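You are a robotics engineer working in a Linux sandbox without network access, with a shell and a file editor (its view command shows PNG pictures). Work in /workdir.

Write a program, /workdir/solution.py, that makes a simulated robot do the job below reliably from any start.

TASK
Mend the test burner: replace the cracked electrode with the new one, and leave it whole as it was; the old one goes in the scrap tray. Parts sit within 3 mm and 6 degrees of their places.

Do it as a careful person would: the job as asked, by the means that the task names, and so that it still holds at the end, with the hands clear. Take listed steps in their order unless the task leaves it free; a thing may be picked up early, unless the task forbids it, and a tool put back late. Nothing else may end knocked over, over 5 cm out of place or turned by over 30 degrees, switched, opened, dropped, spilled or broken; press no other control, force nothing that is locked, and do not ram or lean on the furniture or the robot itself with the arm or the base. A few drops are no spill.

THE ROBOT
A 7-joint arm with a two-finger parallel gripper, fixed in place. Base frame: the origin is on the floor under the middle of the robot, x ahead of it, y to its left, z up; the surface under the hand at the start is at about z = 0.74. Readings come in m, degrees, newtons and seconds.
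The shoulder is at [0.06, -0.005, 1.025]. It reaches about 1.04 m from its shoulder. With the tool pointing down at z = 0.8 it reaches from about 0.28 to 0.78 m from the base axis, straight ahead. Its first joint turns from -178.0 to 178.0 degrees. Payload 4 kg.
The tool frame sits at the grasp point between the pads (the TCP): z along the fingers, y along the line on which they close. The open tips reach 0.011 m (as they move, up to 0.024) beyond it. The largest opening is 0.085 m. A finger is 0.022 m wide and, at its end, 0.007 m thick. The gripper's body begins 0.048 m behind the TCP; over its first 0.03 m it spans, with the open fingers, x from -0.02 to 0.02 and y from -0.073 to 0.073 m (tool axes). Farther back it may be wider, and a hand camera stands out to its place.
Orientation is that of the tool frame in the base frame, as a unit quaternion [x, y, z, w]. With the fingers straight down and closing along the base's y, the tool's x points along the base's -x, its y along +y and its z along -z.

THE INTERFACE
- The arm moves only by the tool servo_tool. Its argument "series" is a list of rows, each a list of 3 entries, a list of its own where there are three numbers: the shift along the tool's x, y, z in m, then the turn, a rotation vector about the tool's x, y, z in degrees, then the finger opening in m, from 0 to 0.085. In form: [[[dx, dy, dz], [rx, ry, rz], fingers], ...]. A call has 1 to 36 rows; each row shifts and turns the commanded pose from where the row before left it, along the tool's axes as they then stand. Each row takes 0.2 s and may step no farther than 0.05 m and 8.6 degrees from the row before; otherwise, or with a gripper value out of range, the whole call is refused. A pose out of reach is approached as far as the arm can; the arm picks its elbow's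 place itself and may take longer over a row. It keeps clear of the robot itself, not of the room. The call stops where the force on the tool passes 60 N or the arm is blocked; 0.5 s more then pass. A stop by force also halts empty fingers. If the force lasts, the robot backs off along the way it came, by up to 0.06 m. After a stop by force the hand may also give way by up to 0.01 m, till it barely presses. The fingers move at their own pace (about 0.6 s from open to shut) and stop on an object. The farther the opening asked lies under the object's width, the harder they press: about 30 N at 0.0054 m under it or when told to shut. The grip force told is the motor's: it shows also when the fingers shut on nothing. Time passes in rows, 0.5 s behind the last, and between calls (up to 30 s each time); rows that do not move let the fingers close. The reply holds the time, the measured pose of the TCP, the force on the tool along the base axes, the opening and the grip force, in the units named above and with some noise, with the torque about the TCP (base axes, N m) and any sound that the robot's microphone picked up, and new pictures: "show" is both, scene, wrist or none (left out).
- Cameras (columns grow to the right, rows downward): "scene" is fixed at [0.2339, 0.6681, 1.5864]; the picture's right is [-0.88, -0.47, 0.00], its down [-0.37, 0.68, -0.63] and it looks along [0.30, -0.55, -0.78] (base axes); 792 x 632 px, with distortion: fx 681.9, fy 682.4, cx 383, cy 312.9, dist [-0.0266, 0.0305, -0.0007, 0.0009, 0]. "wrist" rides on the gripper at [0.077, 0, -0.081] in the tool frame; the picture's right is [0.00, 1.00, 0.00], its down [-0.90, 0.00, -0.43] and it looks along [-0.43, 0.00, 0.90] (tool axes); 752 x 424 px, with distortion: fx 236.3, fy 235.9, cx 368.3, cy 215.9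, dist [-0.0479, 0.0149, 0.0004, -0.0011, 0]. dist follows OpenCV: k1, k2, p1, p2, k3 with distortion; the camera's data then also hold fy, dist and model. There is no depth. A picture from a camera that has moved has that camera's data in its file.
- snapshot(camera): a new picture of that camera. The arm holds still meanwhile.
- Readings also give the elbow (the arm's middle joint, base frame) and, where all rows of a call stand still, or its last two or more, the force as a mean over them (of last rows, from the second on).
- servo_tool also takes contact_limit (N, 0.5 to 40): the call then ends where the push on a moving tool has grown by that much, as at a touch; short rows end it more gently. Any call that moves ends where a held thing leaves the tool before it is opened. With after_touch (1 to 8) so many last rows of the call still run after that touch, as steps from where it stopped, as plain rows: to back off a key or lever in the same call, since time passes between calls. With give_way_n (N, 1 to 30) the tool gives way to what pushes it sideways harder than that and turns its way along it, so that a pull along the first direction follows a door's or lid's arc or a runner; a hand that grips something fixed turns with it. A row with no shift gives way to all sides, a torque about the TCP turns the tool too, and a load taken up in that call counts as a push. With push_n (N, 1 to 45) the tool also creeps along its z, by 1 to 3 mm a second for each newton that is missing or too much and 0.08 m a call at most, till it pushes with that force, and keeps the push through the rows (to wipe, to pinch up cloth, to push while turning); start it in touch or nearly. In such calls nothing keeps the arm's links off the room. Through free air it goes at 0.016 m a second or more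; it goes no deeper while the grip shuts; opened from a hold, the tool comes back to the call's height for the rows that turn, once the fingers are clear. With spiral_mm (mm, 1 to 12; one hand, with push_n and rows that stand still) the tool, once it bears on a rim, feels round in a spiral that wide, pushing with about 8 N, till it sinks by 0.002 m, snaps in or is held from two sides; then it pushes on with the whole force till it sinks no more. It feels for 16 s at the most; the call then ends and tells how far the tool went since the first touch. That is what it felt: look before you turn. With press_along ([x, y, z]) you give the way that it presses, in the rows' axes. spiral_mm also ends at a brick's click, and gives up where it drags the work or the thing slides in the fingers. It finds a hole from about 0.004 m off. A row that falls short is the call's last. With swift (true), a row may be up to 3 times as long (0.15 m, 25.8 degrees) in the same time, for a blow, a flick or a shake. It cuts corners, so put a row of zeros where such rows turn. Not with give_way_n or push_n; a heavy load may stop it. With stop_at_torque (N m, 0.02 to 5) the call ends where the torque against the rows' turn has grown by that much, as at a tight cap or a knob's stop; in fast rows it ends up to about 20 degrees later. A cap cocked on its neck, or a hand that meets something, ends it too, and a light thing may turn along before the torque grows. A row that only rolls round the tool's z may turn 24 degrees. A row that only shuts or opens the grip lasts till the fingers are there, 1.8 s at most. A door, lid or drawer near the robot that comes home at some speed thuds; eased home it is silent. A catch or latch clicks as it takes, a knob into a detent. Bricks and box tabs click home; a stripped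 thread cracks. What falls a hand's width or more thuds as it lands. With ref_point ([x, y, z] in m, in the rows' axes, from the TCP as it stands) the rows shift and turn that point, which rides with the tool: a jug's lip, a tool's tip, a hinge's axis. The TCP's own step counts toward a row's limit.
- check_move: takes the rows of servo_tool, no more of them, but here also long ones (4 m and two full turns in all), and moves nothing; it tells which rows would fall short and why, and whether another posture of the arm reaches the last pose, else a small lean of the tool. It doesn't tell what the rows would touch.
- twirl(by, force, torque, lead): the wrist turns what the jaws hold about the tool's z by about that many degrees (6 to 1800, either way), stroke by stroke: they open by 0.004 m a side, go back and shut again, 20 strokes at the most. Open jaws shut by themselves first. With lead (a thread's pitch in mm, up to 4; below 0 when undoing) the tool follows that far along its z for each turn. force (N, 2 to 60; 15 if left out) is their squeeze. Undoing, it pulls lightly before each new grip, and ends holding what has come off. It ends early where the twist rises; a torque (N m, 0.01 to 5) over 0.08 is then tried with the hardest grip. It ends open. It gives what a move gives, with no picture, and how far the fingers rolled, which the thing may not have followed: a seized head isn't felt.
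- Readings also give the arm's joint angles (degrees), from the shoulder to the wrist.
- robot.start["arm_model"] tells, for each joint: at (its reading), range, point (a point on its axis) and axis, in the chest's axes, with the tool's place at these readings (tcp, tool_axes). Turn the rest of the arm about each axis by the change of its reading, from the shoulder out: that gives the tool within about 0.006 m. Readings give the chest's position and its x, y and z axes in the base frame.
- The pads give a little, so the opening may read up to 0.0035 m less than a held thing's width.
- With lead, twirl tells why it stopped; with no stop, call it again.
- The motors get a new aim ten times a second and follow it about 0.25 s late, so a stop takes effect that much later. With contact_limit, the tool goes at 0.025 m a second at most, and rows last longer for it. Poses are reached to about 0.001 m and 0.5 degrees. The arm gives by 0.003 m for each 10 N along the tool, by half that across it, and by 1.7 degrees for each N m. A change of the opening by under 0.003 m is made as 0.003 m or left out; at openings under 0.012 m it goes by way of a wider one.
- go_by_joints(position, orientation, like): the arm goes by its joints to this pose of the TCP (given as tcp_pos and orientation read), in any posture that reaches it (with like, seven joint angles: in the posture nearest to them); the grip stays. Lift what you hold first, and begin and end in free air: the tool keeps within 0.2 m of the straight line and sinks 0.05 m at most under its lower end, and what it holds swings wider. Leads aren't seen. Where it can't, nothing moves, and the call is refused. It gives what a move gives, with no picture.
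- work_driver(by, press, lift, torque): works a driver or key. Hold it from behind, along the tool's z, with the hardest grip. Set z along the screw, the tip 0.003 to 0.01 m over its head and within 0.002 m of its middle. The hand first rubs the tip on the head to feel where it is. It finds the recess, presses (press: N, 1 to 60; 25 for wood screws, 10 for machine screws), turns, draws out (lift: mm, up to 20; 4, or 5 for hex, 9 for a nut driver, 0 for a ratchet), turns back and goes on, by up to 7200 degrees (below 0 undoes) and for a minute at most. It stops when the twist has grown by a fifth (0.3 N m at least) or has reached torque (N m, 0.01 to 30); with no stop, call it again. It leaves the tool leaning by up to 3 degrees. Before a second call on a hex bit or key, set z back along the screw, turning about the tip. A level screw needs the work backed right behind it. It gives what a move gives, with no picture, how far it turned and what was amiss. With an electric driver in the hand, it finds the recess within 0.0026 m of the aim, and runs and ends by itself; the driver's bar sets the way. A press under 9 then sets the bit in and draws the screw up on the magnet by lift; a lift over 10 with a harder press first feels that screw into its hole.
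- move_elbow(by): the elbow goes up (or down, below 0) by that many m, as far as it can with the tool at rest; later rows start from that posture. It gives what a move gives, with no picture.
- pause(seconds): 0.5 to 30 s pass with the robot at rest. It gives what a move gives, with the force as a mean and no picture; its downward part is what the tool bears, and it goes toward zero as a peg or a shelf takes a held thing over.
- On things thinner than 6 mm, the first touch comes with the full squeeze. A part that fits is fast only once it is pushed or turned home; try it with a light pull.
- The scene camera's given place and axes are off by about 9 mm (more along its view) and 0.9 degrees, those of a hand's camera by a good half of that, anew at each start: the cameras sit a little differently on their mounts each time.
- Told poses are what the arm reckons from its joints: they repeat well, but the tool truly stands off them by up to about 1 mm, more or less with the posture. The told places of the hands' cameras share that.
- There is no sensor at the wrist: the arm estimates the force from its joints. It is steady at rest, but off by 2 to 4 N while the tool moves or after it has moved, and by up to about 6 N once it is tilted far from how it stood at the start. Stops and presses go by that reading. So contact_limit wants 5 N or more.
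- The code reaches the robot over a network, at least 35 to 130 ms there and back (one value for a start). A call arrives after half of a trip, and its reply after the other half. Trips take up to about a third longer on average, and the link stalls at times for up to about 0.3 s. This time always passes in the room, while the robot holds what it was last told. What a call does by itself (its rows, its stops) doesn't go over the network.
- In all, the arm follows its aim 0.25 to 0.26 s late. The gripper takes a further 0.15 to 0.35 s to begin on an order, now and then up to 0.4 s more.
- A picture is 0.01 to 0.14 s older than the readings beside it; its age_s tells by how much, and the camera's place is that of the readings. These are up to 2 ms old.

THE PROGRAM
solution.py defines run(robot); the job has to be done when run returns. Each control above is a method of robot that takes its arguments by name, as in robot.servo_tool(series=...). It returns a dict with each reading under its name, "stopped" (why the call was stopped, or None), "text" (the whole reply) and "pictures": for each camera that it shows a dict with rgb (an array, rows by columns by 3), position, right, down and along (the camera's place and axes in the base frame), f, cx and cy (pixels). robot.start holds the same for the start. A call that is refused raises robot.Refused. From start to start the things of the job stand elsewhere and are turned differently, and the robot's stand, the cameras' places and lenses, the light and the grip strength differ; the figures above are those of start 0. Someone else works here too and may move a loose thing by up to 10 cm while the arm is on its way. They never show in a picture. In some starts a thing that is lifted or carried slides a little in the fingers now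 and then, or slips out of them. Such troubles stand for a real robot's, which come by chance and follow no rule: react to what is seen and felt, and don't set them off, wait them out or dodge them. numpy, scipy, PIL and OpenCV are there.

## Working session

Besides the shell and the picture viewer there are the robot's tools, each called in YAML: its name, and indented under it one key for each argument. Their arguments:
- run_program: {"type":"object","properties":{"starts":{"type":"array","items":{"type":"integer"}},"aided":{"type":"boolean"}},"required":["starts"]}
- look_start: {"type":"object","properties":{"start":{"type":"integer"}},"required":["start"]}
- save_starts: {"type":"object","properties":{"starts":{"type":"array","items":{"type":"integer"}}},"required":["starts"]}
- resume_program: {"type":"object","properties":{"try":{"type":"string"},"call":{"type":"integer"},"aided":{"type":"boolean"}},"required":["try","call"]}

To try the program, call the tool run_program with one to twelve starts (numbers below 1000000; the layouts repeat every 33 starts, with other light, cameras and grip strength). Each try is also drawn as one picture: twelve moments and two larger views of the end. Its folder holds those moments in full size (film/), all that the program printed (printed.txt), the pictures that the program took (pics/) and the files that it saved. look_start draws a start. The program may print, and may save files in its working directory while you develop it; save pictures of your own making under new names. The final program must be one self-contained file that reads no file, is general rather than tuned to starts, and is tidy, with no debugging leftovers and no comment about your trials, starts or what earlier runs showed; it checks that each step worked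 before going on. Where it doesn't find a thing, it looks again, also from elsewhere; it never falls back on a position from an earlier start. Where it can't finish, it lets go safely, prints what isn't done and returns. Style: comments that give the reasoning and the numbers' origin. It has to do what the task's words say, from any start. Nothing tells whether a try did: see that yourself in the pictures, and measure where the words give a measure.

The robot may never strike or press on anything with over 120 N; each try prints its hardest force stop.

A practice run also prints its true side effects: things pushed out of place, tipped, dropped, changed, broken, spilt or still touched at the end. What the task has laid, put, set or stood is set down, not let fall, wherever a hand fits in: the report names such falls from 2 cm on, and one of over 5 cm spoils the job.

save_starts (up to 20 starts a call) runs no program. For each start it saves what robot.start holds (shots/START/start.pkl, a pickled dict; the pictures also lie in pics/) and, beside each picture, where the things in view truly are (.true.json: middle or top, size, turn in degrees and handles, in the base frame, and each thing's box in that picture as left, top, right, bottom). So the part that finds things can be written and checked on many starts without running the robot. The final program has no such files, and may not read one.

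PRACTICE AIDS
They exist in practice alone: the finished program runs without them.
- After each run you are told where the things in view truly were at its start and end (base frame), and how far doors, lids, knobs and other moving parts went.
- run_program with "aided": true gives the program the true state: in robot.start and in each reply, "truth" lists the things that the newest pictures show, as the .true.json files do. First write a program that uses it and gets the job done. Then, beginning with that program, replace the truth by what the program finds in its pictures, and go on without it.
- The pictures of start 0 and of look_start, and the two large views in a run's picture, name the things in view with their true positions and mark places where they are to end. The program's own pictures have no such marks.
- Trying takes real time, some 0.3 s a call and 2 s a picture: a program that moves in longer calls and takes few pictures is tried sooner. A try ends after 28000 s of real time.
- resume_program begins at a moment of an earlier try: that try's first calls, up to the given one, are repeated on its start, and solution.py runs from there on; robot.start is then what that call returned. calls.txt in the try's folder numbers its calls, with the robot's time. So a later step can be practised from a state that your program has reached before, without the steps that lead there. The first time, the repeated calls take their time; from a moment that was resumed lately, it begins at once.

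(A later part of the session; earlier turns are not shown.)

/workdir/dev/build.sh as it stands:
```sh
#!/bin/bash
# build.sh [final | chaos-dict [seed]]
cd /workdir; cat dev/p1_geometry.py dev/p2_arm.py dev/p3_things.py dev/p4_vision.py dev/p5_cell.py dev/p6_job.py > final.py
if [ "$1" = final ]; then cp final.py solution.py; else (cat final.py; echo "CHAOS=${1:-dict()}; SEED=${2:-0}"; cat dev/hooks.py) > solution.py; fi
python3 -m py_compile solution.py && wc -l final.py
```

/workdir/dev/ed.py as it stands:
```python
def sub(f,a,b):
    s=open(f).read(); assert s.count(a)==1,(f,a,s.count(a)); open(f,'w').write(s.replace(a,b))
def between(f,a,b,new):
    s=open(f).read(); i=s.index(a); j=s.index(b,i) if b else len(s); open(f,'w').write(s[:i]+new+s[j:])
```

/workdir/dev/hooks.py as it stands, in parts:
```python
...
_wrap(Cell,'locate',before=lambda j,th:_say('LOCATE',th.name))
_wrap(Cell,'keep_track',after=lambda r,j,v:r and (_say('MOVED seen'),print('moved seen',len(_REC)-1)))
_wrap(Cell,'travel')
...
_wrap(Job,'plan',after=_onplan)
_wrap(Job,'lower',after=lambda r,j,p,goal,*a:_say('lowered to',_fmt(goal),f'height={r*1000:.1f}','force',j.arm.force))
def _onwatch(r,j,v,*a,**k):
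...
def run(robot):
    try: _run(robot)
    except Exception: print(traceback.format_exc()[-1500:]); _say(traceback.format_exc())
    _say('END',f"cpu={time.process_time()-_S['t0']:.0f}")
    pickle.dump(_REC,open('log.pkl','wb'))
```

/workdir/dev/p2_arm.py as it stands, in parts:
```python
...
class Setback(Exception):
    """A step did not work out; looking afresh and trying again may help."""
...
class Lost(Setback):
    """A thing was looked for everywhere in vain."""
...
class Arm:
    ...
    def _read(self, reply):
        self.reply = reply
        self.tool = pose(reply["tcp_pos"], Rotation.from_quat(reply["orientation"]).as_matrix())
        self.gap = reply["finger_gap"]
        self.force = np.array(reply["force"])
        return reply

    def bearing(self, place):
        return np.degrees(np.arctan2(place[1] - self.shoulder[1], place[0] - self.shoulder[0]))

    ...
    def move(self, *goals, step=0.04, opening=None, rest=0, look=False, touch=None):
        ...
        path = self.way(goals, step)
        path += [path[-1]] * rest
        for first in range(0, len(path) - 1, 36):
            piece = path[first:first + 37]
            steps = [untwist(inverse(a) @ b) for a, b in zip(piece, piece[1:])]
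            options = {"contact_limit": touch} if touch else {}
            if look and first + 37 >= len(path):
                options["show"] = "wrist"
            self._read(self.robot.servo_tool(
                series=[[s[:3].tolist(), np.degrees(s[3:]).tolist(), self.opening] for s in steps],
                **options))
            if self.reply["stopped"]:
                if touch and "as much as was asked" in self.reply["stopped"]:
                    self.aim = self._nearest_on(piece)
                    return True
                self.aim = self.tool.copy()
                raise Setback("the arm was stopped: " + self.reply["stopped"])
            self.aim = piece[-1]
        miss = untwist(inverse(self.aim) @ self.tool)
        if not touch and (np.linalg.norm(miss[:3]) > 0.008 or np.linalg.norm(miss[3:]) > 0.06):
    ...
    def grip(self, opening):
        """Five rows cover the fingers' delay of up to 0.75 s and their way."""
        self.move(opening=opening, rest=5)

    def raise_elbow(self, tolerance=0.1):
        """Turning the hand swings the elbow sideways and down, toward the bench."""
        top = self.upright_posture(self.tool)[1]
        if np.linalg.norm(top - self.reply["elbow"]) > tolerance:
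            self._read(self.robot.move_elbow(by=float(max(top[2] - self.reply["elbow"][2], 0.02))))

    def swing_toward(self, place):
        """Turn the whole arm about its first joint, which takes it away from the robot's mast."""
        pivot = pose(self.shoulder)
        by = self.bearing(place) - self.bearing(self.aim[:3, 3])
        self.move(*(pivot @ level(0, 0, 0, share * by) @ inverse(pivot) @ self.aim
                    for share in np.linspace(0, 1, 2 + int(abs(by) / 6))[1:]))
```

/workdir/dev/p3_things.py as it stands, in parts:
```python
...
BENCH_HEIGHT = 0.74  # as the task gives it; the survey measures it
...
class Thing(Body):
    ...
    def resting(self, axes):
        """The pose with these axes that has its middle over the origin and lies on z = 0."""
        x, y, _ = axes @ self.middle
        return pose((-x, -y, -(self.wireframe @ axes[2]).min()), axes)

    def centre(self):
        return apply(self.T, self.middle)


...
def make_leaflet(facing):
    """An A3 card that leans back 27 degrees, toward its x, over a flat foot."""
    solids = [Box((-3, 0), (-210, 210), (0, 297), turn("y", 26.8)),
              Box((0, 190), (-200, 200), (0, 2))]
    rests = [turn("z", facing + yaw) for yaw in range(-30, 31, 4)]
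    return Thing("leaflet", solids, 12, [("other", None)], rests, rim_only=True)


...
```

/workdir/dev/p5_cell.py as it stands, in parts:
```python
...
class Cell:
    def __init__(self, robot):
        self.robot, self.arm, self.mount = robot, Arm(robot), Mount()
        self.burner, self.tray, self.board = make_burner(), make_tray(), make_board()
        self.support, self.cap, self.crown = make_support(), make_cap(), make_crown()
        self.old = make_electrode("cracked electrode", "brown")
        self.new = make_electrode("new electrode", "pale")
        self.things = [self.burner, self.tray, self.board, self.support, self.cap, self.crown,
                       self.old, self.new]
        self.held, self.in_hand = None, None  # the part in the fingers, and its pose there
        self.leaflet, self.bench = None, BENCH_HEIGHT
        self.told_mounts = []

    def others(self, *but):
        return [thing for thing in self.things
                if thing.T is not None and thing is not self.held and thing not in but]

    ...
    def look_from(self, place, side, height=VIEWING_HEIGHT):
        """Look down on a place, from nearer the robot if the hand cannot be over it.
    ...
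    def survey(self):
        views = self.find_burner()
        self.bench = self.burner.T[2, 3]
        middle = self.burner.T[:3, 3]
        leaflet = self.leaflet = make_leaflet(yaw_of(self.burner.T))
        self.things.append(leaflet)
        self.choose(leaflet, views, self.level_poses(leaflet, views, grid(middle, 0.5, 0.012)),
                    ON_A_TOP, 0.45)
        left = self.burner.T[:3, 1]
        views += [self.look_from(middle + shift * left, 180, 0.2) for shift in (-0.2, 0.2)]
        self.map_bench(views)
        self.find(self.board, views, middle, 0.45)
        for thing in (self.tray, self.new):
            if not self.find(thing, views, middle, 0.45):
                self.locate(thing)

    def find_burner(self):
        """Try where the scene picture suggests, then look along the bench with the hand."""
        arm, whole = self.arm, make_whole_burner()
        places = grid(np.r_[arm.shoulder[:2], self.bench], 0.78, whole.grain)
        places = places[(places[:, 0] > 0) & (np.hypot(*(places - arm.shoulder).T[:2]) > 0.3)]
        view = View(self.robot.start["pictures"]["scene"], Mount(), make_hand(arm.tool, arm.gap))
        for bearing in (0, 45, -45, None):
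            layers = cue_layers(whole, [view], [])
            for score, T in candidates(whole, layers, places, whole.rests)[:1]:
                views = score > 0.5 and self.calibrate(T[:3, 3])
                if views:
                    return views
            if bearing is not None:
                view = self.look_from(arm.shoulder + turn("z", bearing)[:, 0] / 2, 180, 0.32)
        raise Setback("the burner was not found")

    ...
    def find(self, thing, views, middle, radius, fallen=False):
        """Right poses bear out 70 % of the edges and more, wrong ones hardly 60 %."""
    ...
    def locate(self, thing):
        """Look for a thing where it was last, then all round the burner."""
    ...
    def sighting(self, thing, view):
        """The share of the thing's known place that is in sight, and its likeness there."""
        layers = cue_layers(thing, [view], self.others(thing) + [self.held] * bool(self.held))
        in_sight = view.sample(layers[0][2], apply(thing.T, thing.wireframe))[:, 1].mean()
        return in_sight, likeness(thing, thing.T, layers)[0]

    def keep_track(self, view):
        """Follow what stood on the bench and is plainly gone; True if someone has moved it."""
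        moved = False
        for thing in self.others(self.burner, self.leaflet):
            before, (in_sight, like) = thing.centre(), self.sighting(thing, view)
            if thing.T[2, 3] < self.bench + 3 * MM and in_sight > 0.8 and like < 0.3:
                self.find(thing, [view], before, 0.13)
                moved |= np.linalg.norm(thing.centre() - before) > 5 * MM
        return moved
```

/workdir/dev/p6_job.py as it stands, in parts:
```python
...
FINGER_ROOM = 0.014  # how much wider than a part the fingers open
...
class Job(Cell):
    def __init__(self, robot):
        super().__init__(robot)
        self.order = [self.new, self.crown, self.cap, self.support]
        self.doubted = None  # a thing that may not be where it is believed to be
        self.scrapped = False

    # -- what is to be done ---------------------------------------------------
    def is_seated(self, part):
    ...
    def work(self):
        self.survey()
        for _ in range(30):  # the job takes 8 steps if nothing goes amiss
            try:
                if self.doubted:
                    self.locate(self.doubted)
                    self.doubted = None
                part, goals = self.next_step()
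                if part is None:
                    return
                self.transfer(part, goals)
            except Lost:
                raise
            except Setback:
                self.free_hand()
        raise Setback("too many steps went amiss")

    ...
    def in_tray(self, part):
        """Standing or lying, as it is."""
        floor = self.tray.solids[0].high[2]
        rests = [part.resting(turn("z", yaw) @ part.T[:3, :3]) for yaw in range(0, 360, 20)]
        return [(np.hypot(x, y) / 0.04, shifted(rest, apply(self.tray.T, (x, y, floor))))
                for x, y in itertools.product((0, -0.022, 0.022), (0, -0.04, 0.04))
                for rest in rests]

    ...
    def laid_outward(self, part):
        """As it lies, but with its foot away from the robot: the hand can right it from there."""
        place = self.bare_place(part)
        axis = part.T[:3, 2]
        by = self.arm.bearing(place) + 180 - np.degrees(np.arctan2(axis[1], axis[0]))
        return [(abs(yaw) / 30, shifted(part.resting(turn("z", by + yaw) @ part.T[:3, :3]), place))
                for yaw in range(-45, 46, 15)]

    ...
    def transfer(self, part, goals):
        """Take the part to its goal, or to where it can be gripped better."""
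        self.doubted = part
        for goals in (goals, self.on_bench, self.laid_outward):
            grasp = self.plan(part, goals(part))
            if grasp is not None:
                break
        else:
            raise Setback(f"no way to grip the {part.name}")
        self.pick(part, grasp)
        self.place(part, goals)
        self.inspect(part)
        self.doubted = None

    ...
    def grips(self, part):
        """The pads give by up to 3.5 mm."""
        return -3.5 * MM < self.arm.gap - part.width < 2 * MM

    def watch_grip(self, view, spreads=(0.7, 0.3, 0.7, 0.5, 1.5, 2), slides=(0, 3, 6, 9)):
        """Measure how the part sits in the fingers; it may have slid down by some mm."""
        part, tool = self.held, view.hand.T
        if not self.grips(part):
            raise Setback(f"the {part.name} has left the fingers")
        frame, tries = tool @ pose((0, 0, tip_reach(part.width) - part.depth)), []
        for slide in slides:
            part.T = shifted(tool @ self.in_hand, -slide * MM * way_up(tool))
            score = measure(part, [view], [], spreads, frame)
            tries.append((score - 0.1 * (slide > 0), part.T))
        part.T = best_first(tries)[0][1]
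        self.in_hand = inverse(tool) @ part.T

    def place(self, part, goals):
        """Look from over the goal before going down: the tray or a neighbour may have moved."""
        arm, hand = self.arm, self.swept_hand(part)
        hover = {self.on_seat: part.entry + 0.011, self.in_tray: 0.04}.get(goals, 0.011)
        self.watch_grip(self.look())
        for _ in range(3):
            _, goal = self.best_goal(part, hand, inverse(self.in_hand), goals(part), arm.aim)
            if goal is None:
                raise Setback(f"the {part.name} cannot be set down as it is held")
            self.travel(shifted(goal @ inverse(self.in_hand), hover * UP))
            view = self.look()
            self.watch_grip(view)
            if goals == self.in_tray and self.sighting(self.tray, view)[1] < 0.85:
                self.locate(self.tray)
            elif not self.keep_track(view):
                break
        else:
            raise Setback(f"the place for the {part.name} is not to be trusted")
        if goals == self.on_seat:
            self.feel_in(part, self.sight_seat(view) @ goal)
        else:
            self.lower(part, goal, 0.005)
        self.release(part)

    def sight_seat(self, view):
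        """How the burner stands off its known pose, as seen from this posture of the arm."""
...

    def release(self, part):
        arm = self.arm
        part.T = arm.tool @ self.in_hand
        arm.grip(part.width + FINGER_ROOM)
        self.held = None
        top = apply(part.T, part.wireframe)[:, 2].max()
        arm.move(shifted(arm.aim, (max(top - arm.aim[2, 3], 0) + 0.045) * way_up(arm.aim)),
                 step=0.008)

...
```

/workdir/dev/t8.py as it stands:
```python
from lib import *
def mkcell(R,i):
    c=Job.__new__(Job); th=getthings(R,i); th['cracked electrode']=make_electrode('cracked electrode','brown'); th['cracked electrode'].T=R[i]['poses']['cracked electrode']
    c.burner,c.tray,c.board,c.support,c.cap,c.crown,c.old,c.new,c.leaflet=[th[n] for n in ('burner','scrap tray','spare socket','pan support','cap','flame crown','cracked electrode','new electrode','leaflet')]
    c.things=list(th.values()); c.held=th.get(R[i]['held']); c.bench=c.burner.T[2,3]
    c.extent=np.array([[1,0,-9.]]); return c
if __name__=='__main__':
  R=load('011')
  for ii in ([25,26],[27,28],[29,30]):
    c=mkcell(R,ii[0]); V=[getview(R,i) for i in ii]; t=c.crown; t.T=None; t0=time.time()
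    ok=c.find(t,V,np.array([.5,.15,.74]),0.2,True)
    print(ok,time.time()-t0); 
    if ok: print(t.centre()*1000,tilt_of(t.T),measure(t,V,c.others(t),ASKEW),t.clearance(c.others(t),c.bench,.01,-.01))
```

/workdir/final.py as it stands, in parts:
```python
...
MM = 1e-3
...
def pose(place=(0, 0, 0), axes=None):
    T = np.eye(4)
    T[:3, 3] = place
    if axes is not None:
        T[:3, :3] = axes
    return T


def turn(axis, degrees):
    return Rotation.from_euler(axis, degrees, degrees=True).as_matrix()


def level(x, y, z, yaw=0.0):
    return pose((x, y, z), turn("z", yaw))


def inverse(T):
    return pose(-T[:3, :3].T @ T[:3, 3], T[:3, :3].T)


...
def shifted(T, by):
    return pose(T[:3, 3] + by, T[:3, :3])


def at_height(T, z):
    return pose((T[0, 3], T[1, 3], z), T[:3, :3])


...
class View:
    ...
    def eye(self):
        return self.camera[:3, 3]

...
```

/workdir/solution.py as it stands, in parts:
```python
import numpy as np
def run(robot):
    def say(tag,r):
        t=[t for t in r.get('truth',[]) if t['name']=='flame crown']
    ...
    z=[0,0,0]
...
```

```bash
cd /workdir/dev; cat ed.py; python3 - <<'E'
from ed import *
f='p2_arm.py'
sub(f,'''    def bearing(self, place):''','''    def _call(self, control, **arguments):
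        try:
            self._read(control(**arguments))
        except self.robot.Refused as reason:
            raise Setback(f"the robot refused a move: {reason}") from reason

    def bearing(self, place):''')
sub(f,'''        self.force = np.array(reply["force"])
        return reply
''','')
sub(f,'''            self._read(self.robot.servo_tool(
                series=[[s[:3].tolist(), np.degrees(s[3:]).tolist(), self.opening] for s in steps],
                **options))
''','''            rows = [[s[:3].tolist(), np.degrees(s[3:]).tolist(), self.opening] for s in steps]
            self._call(self.robot.servo_tool, series=rows, **options)
''')
sub(f,'''            self._read(self.robot.move_elbow(by=float(max(top[2] - self.reply["elbow"][2], 0.02))))''',
'''            self._call(self.robot.move_elbow, by=float(max(top[2] - self.reply["elbow"][2], 0.02)))''')
s=open(f).read(); s=s[:s.index('    def swing_toward')]+'''    def swing_toward(self, place):
        """Turn the whole arm about its first joint.

        In rows the arm picks its elbow's place itself, and gets stuck beside the robot's mast.
        """
        by, pivot = self.bearing(place) - self.bearing(self.aim[:3, 3]), pose(self.shoulder)
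        goal = pivot @ level(0, 0, 0, by) @ inverse(pivot) @ self.aim
        first, *rest = self.reply["joint angles"]
        self._call(self.robot.go_by_joints, position=goal[:3, 3].tolist(),
                   orientation=Rotation.from_matrix(goal[:3, :3]).as_quat().tolist(),
                   like=[float(first + by), *rest])
        self.aim = self.tool.copy() if self.reply["stopped"] else goal
'''
open(f,'w').write(s)
sub('hooks.py',"'force',j.arm.force","'force',j.arm.reply['force']")

f='p5_cell.py'
sub(f,'''        self.things = [self.burner, self.tray, self.board, self.support, self.cap, self.crown,
                       self.old, self.new]
        self.held, self.in_hand = None, None  # the part in the fingers, and its pose there
        self.leaflet, self.bench = None, BENCH_HEIGHT
        self.told_mounts = []
''','''        self.leaflet, self.bench = make_leaflet(0), BENCH_HEIGHT
        self.held, self.in_hand = None, None  # the part in the fingers, and its pose there
        self.told_mounts = []

    @property
    def things(self):
        return [self.burner, self.tray, self.board, self.leaflet,
                self.support, self.cap, self.crown, self.old, self.new]
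''')
sub(f,'''        self.things.append(leaflet)
''','')
sub(f,'''                view = self.look_from(arm.shoulder + turn("z", bearing)[:, 0] / 2, 180, 0.32)
        raise Setback("the burner was not found")''','''                spot = arm.shoulder + turn("z", bearing)[:, 0] / 2
                arm.swing_toward(spot)
                view = self.look_from(spot, 180, 0.32)
        raise Lost("the burner was not found")''')
between(f,'    def keep_track(self, view):','ZZZZ','') if False else None
s=open(f).read(); s=s[:s.index('    def keep_track(self, view):')]+'''    def keep_track(self, view, needed=None):
        """Follow what stood on the bench and is plainly gone; True if someone has moved it.

        A thing that is needed now is found anew in any case.
        """
        moved = False
        for thing in self.others(self.burner, self.leaflet):
            before, (in_sight, like) = thing.centre(), self.sighting(thing, view)
            gone = thing.T[2, 3] < self.bench + 3 * MM and in_sight > 0.8 and like < 0.3
            if gone or thing is needed:
                if not self.find(thing, [view], before, 0.13) and thing is needed:
                    self.locate(thing)
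                    return True
                moved |= np.linalg.norm(thing.centre() - before) > 5 * MM
        return moved
'''
open(f,'w').write(s)

f='p6_job.py'
sub(f,'''            if goals == self.in_tray and self.sighting(self.tray, view)[1] < 0.85:
                self.locate(self.tray)
            elif not self.keep_track(view):
                break
''','''            if not self.keep_track(view, self.tray if goals == self.in_tray else None):
                break
''')
sub(f,'''        """Measure how the part sits in the fingers; it may have slid down by some mm."""
        part, tool = self.held, view.hand.T
        if not self.grips(part):
            raise Setback(f"the {part.name} has left the fingers")
''','''        """Measure how the part sits in the fingers; it may have slid down by some mm.

        An electrode is all but hidden between the pads, and is left to the touch.
        """
        part, tool = self.held, view.hand.T
        if not self.grips(part):
            raise Setback(f"the {part.name} has left the fingers")
        if part in (self.old, self.new):
            return
''')
sub(f,'''        self.release(part)

''','''        self.release(part, goal[2, 3])

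''')
sub(f,'''    def release(self, part):
        arm = self.arm
        part.T = arm.tool @ self.in_hand
        arm.grip(part.width + FINGER_ROOM)
''','''    def release(self, part, height):
        """Fingers that open at once from a hard squeeze can take the part along."""
        arm = self.arm
        part.T = at_height(arm.tool @ self.in_hand, height)
        arm.grip(part.width + 0.0032)
        arm.grip(part.width + FINGER_ROOM)
''')
sub(f,'''        rests = [part.resting(turn("z", yaw) @ part.T[:3, :3]) for yaw in range(0, 360, 20)]''',
'''        rests = [part.resting(turn("z", yaw) @ self.lay) for yaw in range(0, 360, 20)]''')
sub(f,'''        axis = part.T[:3, 2]
        by = self.arm.bearing(place) + 180 - np.degrees(np.arctan2(axis[1], axis[0]))
        return [(abs(yaw) / 30, shifted(part.resting(turn("z", by + yaw) @ part.T[:3, :3]), place))''',
'''        by = self.arm.bearing(place) + 180 - np.degrees(np.arctan2(self.lay[1, 2], self.lay[0, 2]))
        return [(abs(yaw) / 30, shifted(part.resting(turn("z", by + yaw) @ self.lay), place))''')
sub(f,'''        self.doubted = part
        for goals in (goals''','''        self.doubted, self.lay = part, part.T[:3, :3]
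        for goals in (goals''')
sub(f,'''        self.scrapped = False

''','''        self.lay = np.eye(3)  # the axes of the part in work, as it lay before it was picked
        self.surveyed = self.scrapped = False

''')
sub(f,'''        self.survey()
        for _ in range(30):  # the job takes 8 steps if nothing goes amiss
            try:
''','''        for _ in range(30):  # the job takes 8 steps if nothing goes amiss
            try:
                if not self.surveyed:
                    self.survey()
                    self.surveyed = True
''')
E
sed -i 's/c.things=list(th.values()); //' t8.py; ./build.sh "dict(**{'*':0.25},max=2)" 1
```

```text
def sub(f,a,b):
    s=open(f).read(); assert s.count(a)==1,(f,a,s.count(a)); open(f,'w').write(s.replace(a,b))
def between(f,a,b,new):
    s=open(f).read(); i=s.index(a); j=s.index(b,i) if b else len(s); open(f,'w').write(s[:i]+new+s[j:])
1659 final.py
```

run_program:
  starts: [6,7,30,13,17,21]
  aided: true

```text
start 6: the program ran to its end; ended at 92 s after 31 calls; force stops 0; side effects: burner support is still touched; picture: runs/019_start6/film.png
truly, at the start (base frame, m): new electrode middle [0.263, 0.435, 0.759], turned -120.0 degrees; flame crown middle [0.368, 0.438, 0.789], turned -135.0 degrees; enamel cap middle [0.368, 0.438, 0.807], turned -45.0 degrees; pan support middle [0.368, 0.438, 0.801], turned -45.0 degrees; cracked electrode middle [0.346, 0.416, 0.792], turned -45.0 degrees; scrap tray top [0.191, 0.686, 0.746], turned -45.0 degrees
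truly, at the end (base frame, m): new electrode middle [0.263, 0.435, 0.759], turned -120.0 degrees; flame crown middle [0.368, 0.438, 0.789], turned -135.0 degrees; pan support middle [0.378, 0.219, 0.781], turned -45.0 degrees; electrode board middle [0.545, 0.332, 0.749], turned -45.0 degrees
Traceback (most recent call last):
  File "solution.py", line 1754, in run
    try: _run(robot)
         ~~~~^^^^^^^
  File "solution.py", line 1655, in run
    job.work()
    ~~~~~~~~^^
  File "solution.py", line 1687, in g
    try: r=f(*a,**k)
           ~^^^^^^^^
  File "solution.py", line 1356, in work
    self.transfer(part, goals)
    ~~~~~~~~~~~~~^^^^^^^^^^^^^
  File "solution.py", line 1687, in g
    try: r=f(*a,**k)
           ~^^^^^^^^
  File "solution.py", line 1486, in transfer
    self.place(part, goals)
    ~~~~~~~~~~^^^^^^^^^^^^^
  File "solution.py", line 1687, in g
    try: r=f(*a,**k)
           ~^^^^^^^^
  File "solution.py", line 1559, in place
    if not self.keep_track(view, self.tray if goals == self.in_tray else None):
           ~~~~~~~~~~~~~~~^^^^^^^^^^^^^^^^^^^^^^^^^^^^^^^^^^^^^^^^^^^^^^^^^^^^
  File "solution.py", line 1692, in g
    if after: after(r,*a,**k)
              ~~~~~^^^^^^^^^^
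TypeError: <lambda>() takes 3 positional arguments but 4 were given

start 7: the program ran to its end; ended at 99 s after 31 calls; force stops 0; side effects: burner support is still touched; picture: runs/019_start7/film.png
truly, at the start (base frame, m): new electrode middle [0.459, 0.527, 0.759], turned 128.0 degrees; flame crown middle [0.368, 0.509, 0.789], turned -135.0 degrees; enamel cap middle [0.368, 0.509, 0.807], turned -45.0 degrees; pan support middle [0.368, 0.509, 0.801], turned -45.0 degrees; cracked electrode middle [0.346, 0.487, 0.792], turned -45.0 degrees; scrap tray top [0.191, 0.757, 0.746], turned -45.0 degrees
truly, at the end (base frame, m): new electrode middle [0.459, 0.527, 0.759], turned 128.0 degrees; flame crown middle [0.368, 0.509, 0.789], turned -135.0 degrees; enamel cap middle [0.368, 0.509, 0.807], turned -45.0 degrees; pan support middle [0.388, 0.289, 0.781], turned -45.0 degrees; cracked electrode middle [0.346, 0.487, 0.792], turned -45.0 degrees; scrap tray top [0.191, 0.757, 0.746], turned -45.0 degrees; electrode board middle [0.545, 0.403, 0.749], turned -45.0 degrees; leaflet middle [0.603, 0.652, 0.873], turned -42.0 degrees
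Traceback (most recent call last):
  File "solution.py", line 1754, in run
    try: _run(robot)
         ~~~~^^^^^^^
  File "solution.py", line 1655, in run
    job.work()
    ~~~~~~~~^^
  File "solution.py", line 1687, in g
    try: r=f(*a,**k)
           ~^^^^^^^^
  File "solution.py", line 1356, in work
    self.transfer(part, goals)
    ~~~~~~~~~~~~~^^^^^^^^^^^^^
  File "solution.py", line 1687, in g
    try: r=f(*a,**k)
           ~^^^^^^^^
  File "solution.py", line 1486, in transfer
    self.place(part, goals)
    ~~~~~~~~~~^^^^^^^^^^^^^
  File "solution.py", line 1687, in g
    try: r=f(*a,**k)
           ~^^^^^^^^
  File "solution.py", line 1559, in place
    if not self.keep_track(view, self.tray if goals == self.in_tray else None):
           ~~~~~~~~~~~~~~~^^^^^^^^^^^^^^^^^^^^^^^^^^^^^^^^^^^^^^^^^^^^^^^^^^^^
  File "solution.py", line 1692, in g
    if after: after(r,*a,**k)
              ~~~~~^^^^^^^^^^
TypeError: <lambda>() takes 3 positional arguments but 4 were given

start 30: the program ran to its end; ended at 94 s after 31 calls; force stops 0; side effects: burner support is still touched; picture: runs/019_start30/film.png
truly, at the start (base frame, m): new electrode middle [0.273, 0.412, 0.759], turned 16.0 degrees; flame crown middle [0.297, 0.509, 0.789], turned -135.0 degrees; enamel cap middle [0.297, 0.509, 0.807], turned -45.0 degrees; pan support middle [0.297, 0.509, 0.801], turned -45.0 degrees; cracked electrode middle [0.275, 0.487, 0.792], turned -45.0 degrees; scrap tray top [0.12, 0.757, 0.746], turned -45.0 degrees; electrode board middle [0.474, 0.403, 0.749], turned -45.0 degrees; leaflet middle [0.499, 0.613, 0.873], turned -52.0 degrees
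truly, at the end (base frame, m): new electrode middle [0.273, 0.412, 0.759], turned 16.0 degrees; flame crown middle [0.297, 0.509, 0.789], turned -135.0 degrees; enamel cap middle [0.297, 0.509, 0.807], turned -45.0 degrees; pan support middle [0.088, 0.51, 0.781], turned -45.0 degrees; scrap tray top [0.12, 0.757, 0.746], turned -45.0 degrees; scrap tray middle [0.12, 0.757, 0.757], turned -45.0 degrees; electrode board middle [0.474, 0.403, 0.749], turned -45.0 degrees; leaflet middle [0.499, 0.613, 0.873], turned -52.0 degrees
Traceback (most recent call last):
  File "solution.py", line 1754, in run
    try: _run(robot)
         ~~~~^^^^^^^
  File "solution.py", line 1655, in run
    job.work()
    ~~~~~~~~^^
  File "solution.py", line 1687, in g
    try: r=f(*a,**k)
           ~^^^^^^^^
  File "solution.py", line 1356, in work
    self.transfer(part, goals)
    ~~~~~~~~~~~~~^^^^^^^^^^^^^
  File "solution.py", line 1687, in g
    try: r=f(*a,**k)
           ~^^^^^^^^
  File "solution.py", line 1486, in transfer
    self.place(part, goals)
    ~~~~~~~~~~^^^^^^^^^^^^^
  File "solution.py", line 1687, in g
    try: r=f(*a,**k)
           ~^^^^^^^^
  File "solution.py", line 1559, in place
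    if not self.keep_track(view, self.tray if goals == self.in_tray else None):
           ~~~~~~~~~~~~~~~^^^^^^^^^^^^^^^^^^^^^^^^^^^^^^^^^^^^^^^^^^^^^^^^^^^^
  File "solution.py", line 1692, in g
    if after: after(r,*a,**k)
              ~~~~~^^^^^^^^^^
TypeError: <lambda>() takes 3 positional arguments but 4 were given

start 13: the program ran to its end; ended at 98 s after 31 calls; force stops 0; side effects: burner support is still touched; picture: runs/019_start13/film.png
truly, at the start (base frame, m): new electrode middle [0.409, -0.064, 0.759], turned -122.0 degrees; flame crown middle [0.52, 0.0, 0.789], turned 180.0 degrees; enamel cap middle [0.52, 0.0, 0.807], turned -90.0 degrees; pan support middle [0.52, 0.0, 0.801], turned -90.0 degrees; cracked electrode middle [0.489, 0.0, 0.792], turned -90.0 degrees; scrap tray top [0.57, 0.3, 0.746], turned -90.0 degrees; electrode board middle [0.57, -0.2, 0.749], turned -90.0 degrees; leaflet middle [0.738, -0.105, 0.873], turned -95.0 degrees
truly, at the end (base frame, m): new electrode middle [0.409, -0.064, 0.759], turned -122.0 degrees; flame crown middle [0.52, 0.0, 0.789], turned 180.0 degrees; pan support middle [0.381, 0.16, 0.776], turned -88.0 degrees; scrap tray top [0.57, 0.3, 0.746], turned -90.0 degrees; scrap tray middle [0.57, 0.3, 0.757], turned -90.0 degrees; electrode board middle [0.57, -0.2, 0.749], turned -90.0 degrees; leaflet middle [0.738, -0.105, 0.873], turned -95.0 degrees
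Traceback (most recent call last):
  File "solution.py", line 1754, in run
    try: _run(robot)
         ~~~~^^^^^^^
  File "solution.py", line 1655, in run
    job.work()
    ~~~~~~~~^^
  File "solution.py", line 1687, in g
    try: r=f(*a,**k)
           ~^^^^^^^^
  File "solution.py", line 1356, in work
    self.transfer(part, goals)
    ~~~~~~~~~~~~~^^^^^^^^^^^^^
  File "solution.py", line 1687, in g
    try: r=f(*a,**k)
           ~^^^^^^^^
  File "solution.py", line 1486, in transfer
    self.place(part, goals)
    ~~~~~~~~~~^^^^^^^^^^^^^
  File "solution.py", line 1687, in g
    try: r=f(*a,**k)
           ~^^^^^^^^
  File "solution.py", line 1559, in place
    if not self.keep_track(view, self.tray if goals == self.in_tray else None):
           ~~~~~~~~~~~~~~~^^^^^^^^^^^^^^^^^^^^^^^^^^^^^^^^^^^^^^^^^^^^^^^^^^^^
  File "solution.py", line 1692, in g
    if after: after(r,*a,**k)
              ~~~~~^^^^^^^^^^
TypeError: <lambda>() takes 3 positional arguments but 4 were given

start 17: the program ran to its end; ended at 154 s after 48 calls; force stops 0; side effects: burner support is still touched; picture: runs/019_start17/film.png
truly, at the start (base frame, m): new electrode middle [0.31, 0.317, 0.759], turned -145.0 degrees; flame crown middle [0.297, 0.509, 0.789], turned -135.0 degrees; enamel cap middle [0.297, 0.509, 0.807], turned -45.0 degrees; pan support middle [0.297, 0.509, 0.801], turned -45.0 degrees; cracked electrode middle [0.275, 0.487, 0.792], turned -45.0 degrees; scrap tray top [0.12, 0.757, 0.746], turned -45.0 degrees; electrode board middle [0.474, 0.403, 0.749], turned -45.0 degrees
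truly, at the end (base frame, m): new electrode middle [0.31, 0.317, 0.759], turned -145.0 degrees; flame crown middle [0.297, 0.509, 0.789], turned -135.0 degrees; enamel cap middle [0.297, 0.509, 0.807], turned -45.0 degrees; pan support middle [0.079, 0.528, 0.781], turned -40.0 degrees; scrap tray top [0.12, 0.757, 0.746], turned -45.0 degrees; scrap tray middle [0.12, 0.757, 0.757], turned -45.0 degrees; electrode board middle [0.474, 0.403, 0.749], turned -45.0 degrees; leaflet middle [0.511, 0.667, 0.873], turned -57.0 degrees
chaos pan support
setback 10 chaos drop
Traceback (most recent call last):
  File "solution.py", line 1754, in run
    try: _run(robot)
         ~~~~^^^^^^^
  File "solution.py", line 1655, in run
    job.work()
    ~~~~~~~~^^
  File "solution.py", line 1687, in g
    try: r=f(*a,**k)
           ~^^^^^^^^
  File "solution.py", line 1356, in work
    self.transfer(part, goals)
    ~~~~~~~~~~~~~^^^^^^^^^^^^^
  File "solution.py", line 1687, in g
    try: r=f(*a,**k)
           ~^^^^^^^^
  File "solution.py", line 1486, in transfer
    self.place(part, goals)
    ~~~~~~~~~~^^^^^^^^^^^^^
  File "solution.py", line 1687, in g
    try: r=f(*a,**k)
           ~^^^^^^^^
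  File "solution.py", line 1559, in place
    if not self.keep_track(view, self.tray if goals == self.in_tray else None):
           ~~~~~~~~~~~~~~~^^^^^^^^^^^^^^^^^^^^^^^^^^^^^^^^^^^^^^^^^^^^^^^^^^^^
  File "solution.py", line 1692, in g
    if after: after(r,*a,**k)
              ~~~~~^^^^^^^^^^
TypeError: <lambda>() takes 3 positional arguments but 4 were given

start 21: the program ran to its end; ended at 95 s after 31 calls; force stops 0; side effects: burner support is still touched; picture: runs/019_start21/film.png
truly, at the start (base frame, m): new electrode middle [0.483, 0.457, 0.759], turned 12.0 degrees; flame crown middle [0.333, 0.474, 0.789], turned -135.0 degrees; enamel cap middle [0.332, 0.474, 0.807], turned -45.0 degrees; pan support middle [0.332, 0.474, 0.801], turned -45.0 degrees; cracked electrode middle [0.311, 0.452, 0.792], turned -45.0 degrees; scrap tray top [0.156, 0.721, 0.746], turned -45.0 degrees; electrode board middle [0.509, 0.368, 0.749], turned -45.0 degrees
truly, at the end (base frame, m): new electrode middle [0.483, 0.457, 0.759], turned 12.0 degrees; flame crown middle [0.333, 0.474, 0.789], turned -135.0 degrees; enamel cap middle [0.332, 0.474, 0.807], turned -45.0 degrees; pan support middle [0.342, 0.254, 0.782], turned -45.0 degrees; cracked electrode middle [0.311, 0.452, 0.792], turned -45.0 degrees; electrode board middle [0.509, 0.368, 0.749], turned -45.0 degrees; leaflet middle [0.574, 0.563, 0.873], turned -44.0 degrees
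Traceback (most recent call last):
  File "solution.py", line 1754, in run
    try: _run(robot)
         ~~~~^^^^^^^
  File "solution.py", line 1655, in run
    job.work()
    ~~~~~~~~^^
  File "solution.py", line 1687, in g
    try: r=f(*a,**k)
           ~^^^^^^^^
  File "solution.py", line 1356, in work
    self.transfer(part, goals)
    ~~~~~~~~~~~~~^^^^^^^^^^^^^
  File "solution.py", line 1687, in g
    try: r=f(*a,**k)
           ~^^^^^^^^
  File "solution.py", line 1486, in transfer
    self.place(part, goals)
    ~~~~~~~~~~^^^^^^^^^^^^^
  File "solution.py", line 1687, in g
    try: r=f(*a,**k)
           ~^^^^^^^^
  File "solution.py", line 1559, in place
    if not self.keep_track(view, self.tray if goals == self.in_tray else None):
           ~~~~~~~~~~~~~~~^^^^^^^^^^^^^^^^^^^^^^^^^^^^^^^^^^^^^^^^^^^^^^^^^^^^
  File "solution.py", line 1692, in g
    if after: after(r,*a,**k)
              ~~~~~^^^^^^^^^^
TypeError: <lambda>() takes 3 positional arguments but 4 were given
```

```bash
cd /workdir/dev; sed -i "s/after=lambda r,j,v:r and/after=lambda r,j,v,*a:r and/; s/print(traceback.format_exc()\[-1500:\])/print(traceback.format_exc()[-300:])/" hooks.py; ./build.sh "dict(**{'*':0.25},max=2)" 1
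```

```text
1659 final.py
```

run_program:
  starts: [6,7,30,13,17,21]
  aided: true

```text
start 6: the program ran to its end; ended at 420 s after 201 calls; force stops 0; side effects: none; picture: runs/020_start6/film.png
truly, at the start (base frame, m): new electrode middle [0.263, 0.435, 0.759], turned -120.0 degrees; flame crown middle [0.368, 0.438, 0.789], turned -135.0 degrees; enamel cap middle [0.368, 0.438, 0.807], turned -45.0 degrees; pan support middle [0.368, 0.438, 0.801], turned -45.0 degrees; cracked electrode middle [0.346, 0.416, 0.792], turned -45.0 degrees; scrap tray top [0.191, 0.686, 0.746], turned -45.0 degrees
truly, at the end (base frame, m): new electrode middle [0.346, 0.416, 0.792], turned -120.0 degrees; flame crown middle [0.368, 0.438, 0.789], turned -136.0 degrees; enamel cap middle [0.368, 0.437, 0.807], turned -45.0 degrees; pan support middle [0.368, 0.439, 0.801], turned -45.0 degrees; cracked electrode middle [0.193, 0.687, 0.765], turned -65.0 degrees; scrap tray top [0.191, 0.686, 0.746], turned -45.0 degrees; electrode board middle [0.545, 0.332, 0.749], turned -45.0 degrees; leaflet middle [0.52, 0.673, 0.873], turned -34.0 degrees; scrap tray middle [0.191, 0.686, 0.757], turned -45.0 degrees
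chaos flame crown
setback 24 chaos drop
chaos flame crown
setback 30 chaos drop
The burner is whole again with the new electrode; the old one is in the scrap tray.

start 7: the program ran to its end; ended at 455 s after 206 calls; force stops 0; side effects: none; picture: runs/020_start7/film.png
truly, at the start (base frame, m): new electrode middle [0.459, 0.527, 0.759], turned 128.0 degrees; flame crown middle [0.368, 0.509, 0.789], turned -135.0 degrees; enamel cap middle [0.368, 0.509, 0.807], turned -45.0 degrees; pan support middle [0.368, 0.509, 0.801], turned -45.0 degrees; cracked electrode middle [0.346, 0.487, 0.792], turned -45.0 degrees; scrap tray top [0.191, 0.757, 0.746], turned -45.0 degrees
truly, at the end (base frame, m): new electrode middle [0.345, 0.487, 0.792], turned 128.0 degrees; flame crown middle [0.368, 0.509, 0.789], turned -134.0 degrees; enamel cap middle [0.368, 0.509, 0.807], turned -16.0 degrees; pan support middle [0.367, 0.51, 0.801], turned -45.0 degrees; cracked electrode middle [0.19, 0.755, 0.765], turned -85.0 degrees; scrap tray top [0.191, 0.757, 0.746], turned -45.0 degrees; electrode board middle [0.545, 0.403, 0.749], turned -45.0 degrees; leaflet middle [0.603, 0.652, 0.873], turned -42.0 degrees; scrap tray middle [0.191, 0.757, 0.757], turned -45.0 degrees
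chaos cap
setback 17 chaos drop
chaos cap
setback 23 chaos drop
moved seen 47
setback 47 the flame crown is not where it was
The burner is whole again with the new electrode; the old one is in the scrap tray.

start 30: the program ran to its end; ended at 434 s after 206 calls; force stops 0; side effects: none; picture: runs/020_start30/film.png
truly, at the start (base frame, m): new electrode middle [0.273, 0.412, 0.759], turned 16.0 degrees; flame crown middle [0.297, 0.509, 0.789], turned -135.0 degrees; enamel cap middle [0.297, 0.509, 0.807], turned -45.0 degrees; pan support middle [0.297, 0.509, 0.801], turned -45.0 degrees; cracked electrode middle [0.275, 0.487, 0.792], turned -45.0 degrees; scrap tray top [0.12, 0.757, 0.746], turned -45.0 degrees; electrode board middle [0.474, 0.403, 0.749], turned -45.0 degrees; leaflet middle [0.499, 0.613, 0.873], turned -52.0 degrees
truly, at the end (base frame, m): new electrode middle [0.275, 0.487, 0.792], turned 20.0 degrees; flame crown middle [0.297, 0.51, 0.789], turned -136.0 degrees; enamel cap middle [0.297, 0.51, 0.807], turned 41.0 degrees; pan support middle [0.297, 0.51, 0.801], turned -45.0 degrees; cracked electrode middle [0.12, 0.757, 0.765], turned -89.0 degrees; scrap tray top [0.12, 0.757, 0.746], turned -45.0 degrees; leaflet middle [0.499, 0.613, 0.873], turned -52.0 degrees; electrode board middle [0.474, 0.403, 0.749], turned -45.0 degrees; scrap tray middle [0.12, 0.757, 0.757], turned -45.0 degrees
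chaos cap
setback 17 chaos drop
setback 33 the flame crown is not where it was set down
The burner is whole again with the new electrode; the old one is in the scrap tray.

start 13: the program ran to its end; ended at 410 s after 186 calls; force stops 0; side effects: none; picture: runs/020_start13/film.png
truly, at the start (base frame, m): new electrode middle [0.409, -0.064, 0.759], turned -122.0 degrees; flame crown middle [0.52, 0.0, 0.789], turned 180.0 degrees; enamel cap middle [0.52, 0.0, 0.807], turned -90.0 degrees; pan support middle [0.52, 0.0, 0.801], turned -90.0 degrees; cracked electrode middle [0.489, 0.0, 0.792], turned -90.0 degrees; scrap tray top [0.57, 0.3, 0.746], turned -90.0 degrees; electrode board middle [0.57, -0.2, 0.749], turned -90.0 degrees; leaflet middle [0.738, -0.105, 0.873], turned -95.0 degrees
truly, at the end (base frame, m): new electrode middle [0.488, 0.0, 0.792], turned -122.0 degrees; flame crown middle [0.521, 0.001, 0.789], turned -179.0 degrees; enamel cap middle [0.521, 0.001, 0.807], turned -88.0 degrees; pan support middle [0.52, 0.0, 0.801], turned -90.0 degrees; cracked electrode middle [0.571, 0.301, 0.765], turned -91.0 degrees; scrap tray top [0.57, 0.3, 0.746], turned -90.0 degrees; leaflet middle [0.738, -0.105, 0.873], turned -95.0 degrees; electrode board middle [0.57, -0.2, 0.749], turned -90.0 degrees; scrap tray middle [0.57, 0.3, 0.757], turned -90.0 degrees
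The burner is whole again with the new electrode; the old one is in the scrap tray.

start 17: the program ran to its end; ended at 695 s after 282 calls; force stops 0; side effects: none; picture: runs/020_start17/film.png
truly, at the start (base frame, m): new electrode middle [0.31, 0.317, 0.759], turned -145.0 degrees; flame crown middle [0.297, 0.509, 0.789], turned -135.0 degrees; enamel cap middle [0.297, 0.509, 0.807], turned -45.0 degrees; pan support middle [0.297, 0.509, 0.801], turned -45.0 degrees; cracked electrode middle [0.275, 0.487, 0.792], turned -45.0 degrees; scrap tray top [0.12, 0.757, 0.746], turned -45.0 degrees; electrode board middle [0.474, 0.403, 0.749], turned -45.0 degrees
truly, at the end (base frame, m): new electrode middle [0.276, 0.487, 0.792], turned -141.0 degrees; flame crown middle [0.297, 0.509, 0.789], turned -136.0 degrees; enamel cap middle [0.297, 0.508, 0.807], turned -80.0 degrees; pan support middle [0.298, 0.508, 0.801], turned -45.0 degrees; cracked electrode middle [0.121, 0.757, 0.765], turned -85.0 degrees; scrap tray top [0.12, 0.757, 0.746], turned -45.0 degrees; electrode board middle [0.474, 0.403, 0.749], turned -45.0 degrees; leaflet middle [0.511, 0.667, 0.873], turned -57.0 degrees; scrap tray middle [0.12, 0.757, 0.757], turned -45.0 degrees
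chaos pan support
setback 10 chaos drop
chaos cap
setback 23 chaos drop
setback 26 the cap is not where it was
setback 28 no way to grip the cap
setback 30 no way to grip the cap
setback 34 no way to grip the cap
setback 36 no way to grip the cap
setback 38 no way to grip the cap
setback 40 no way to grip the cap
setback 45 the cap is not where it was
moved seen 48
setback 79 the arm was stopped: stopped in row 19: the held thing left the tool; the commanded pose is now the measured one
The burner is whole again with the new electrode; the old one is in the scrap tray.

start 21: the program ran to its end; ended at 508 s after 245 calls; force stops 0; side effects: none; picture: runs/020_start21/film.png
truly, at the start (base frame, m): new electrode middle [0.483, 0.457, 0.759], turned 12.0 degrees; flame crown middle [0.333, 0.474, 0.789], turned -135.0 degrees; enamel cap middle [0.332, 0.474, 0.807], turned -45.0 degrees; pan support middle [0.332, 0.474, 0.801], turned -45.0 degrees; cracked electrode middle [0.311, 0.452, 0.792], turned -45.0 degrees; scrap tray top [0.156, 0.721, 0.746], turned -45.0 degrees; electrode board middle [0.509, 0.368, 0.749], turned -45.0 degrees
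truly, at the end (base frame, m): new electrode middle [0.31, 0.451, 0.792], turned 12.0 degrees; flame crown middle [0.333, 0.473, 0.789], turned -137.0 degrees; enamel cap middle [0.334, 0.475, 0.813], turned 154.0 degrees; pan support middle [0.333, 0.474, 0.801], turned -45.0 degrees; cracked electrode middle [0.157, 0.722, 0.765], turned -65.0 degrees; scrap tray top [0.156, 0.721, 0.746], turned -45.0 degrees; electrode board middle [0.509, 0.368, 0.749], turned -45.0 degrees; leaflet middle [0.574, 0.563, 0.873], turned -44.0 degrees; scrap tray middle [0.156, 0.721, 0.757], turned -45.0 degrees
chaos cap
setback 17 chaos drop
setback 20 the cap is not where it was
chaos flame crown
setback 28 chaos drop
The burner is whole again with the new electrode; the old one is in the scrap tray.
```

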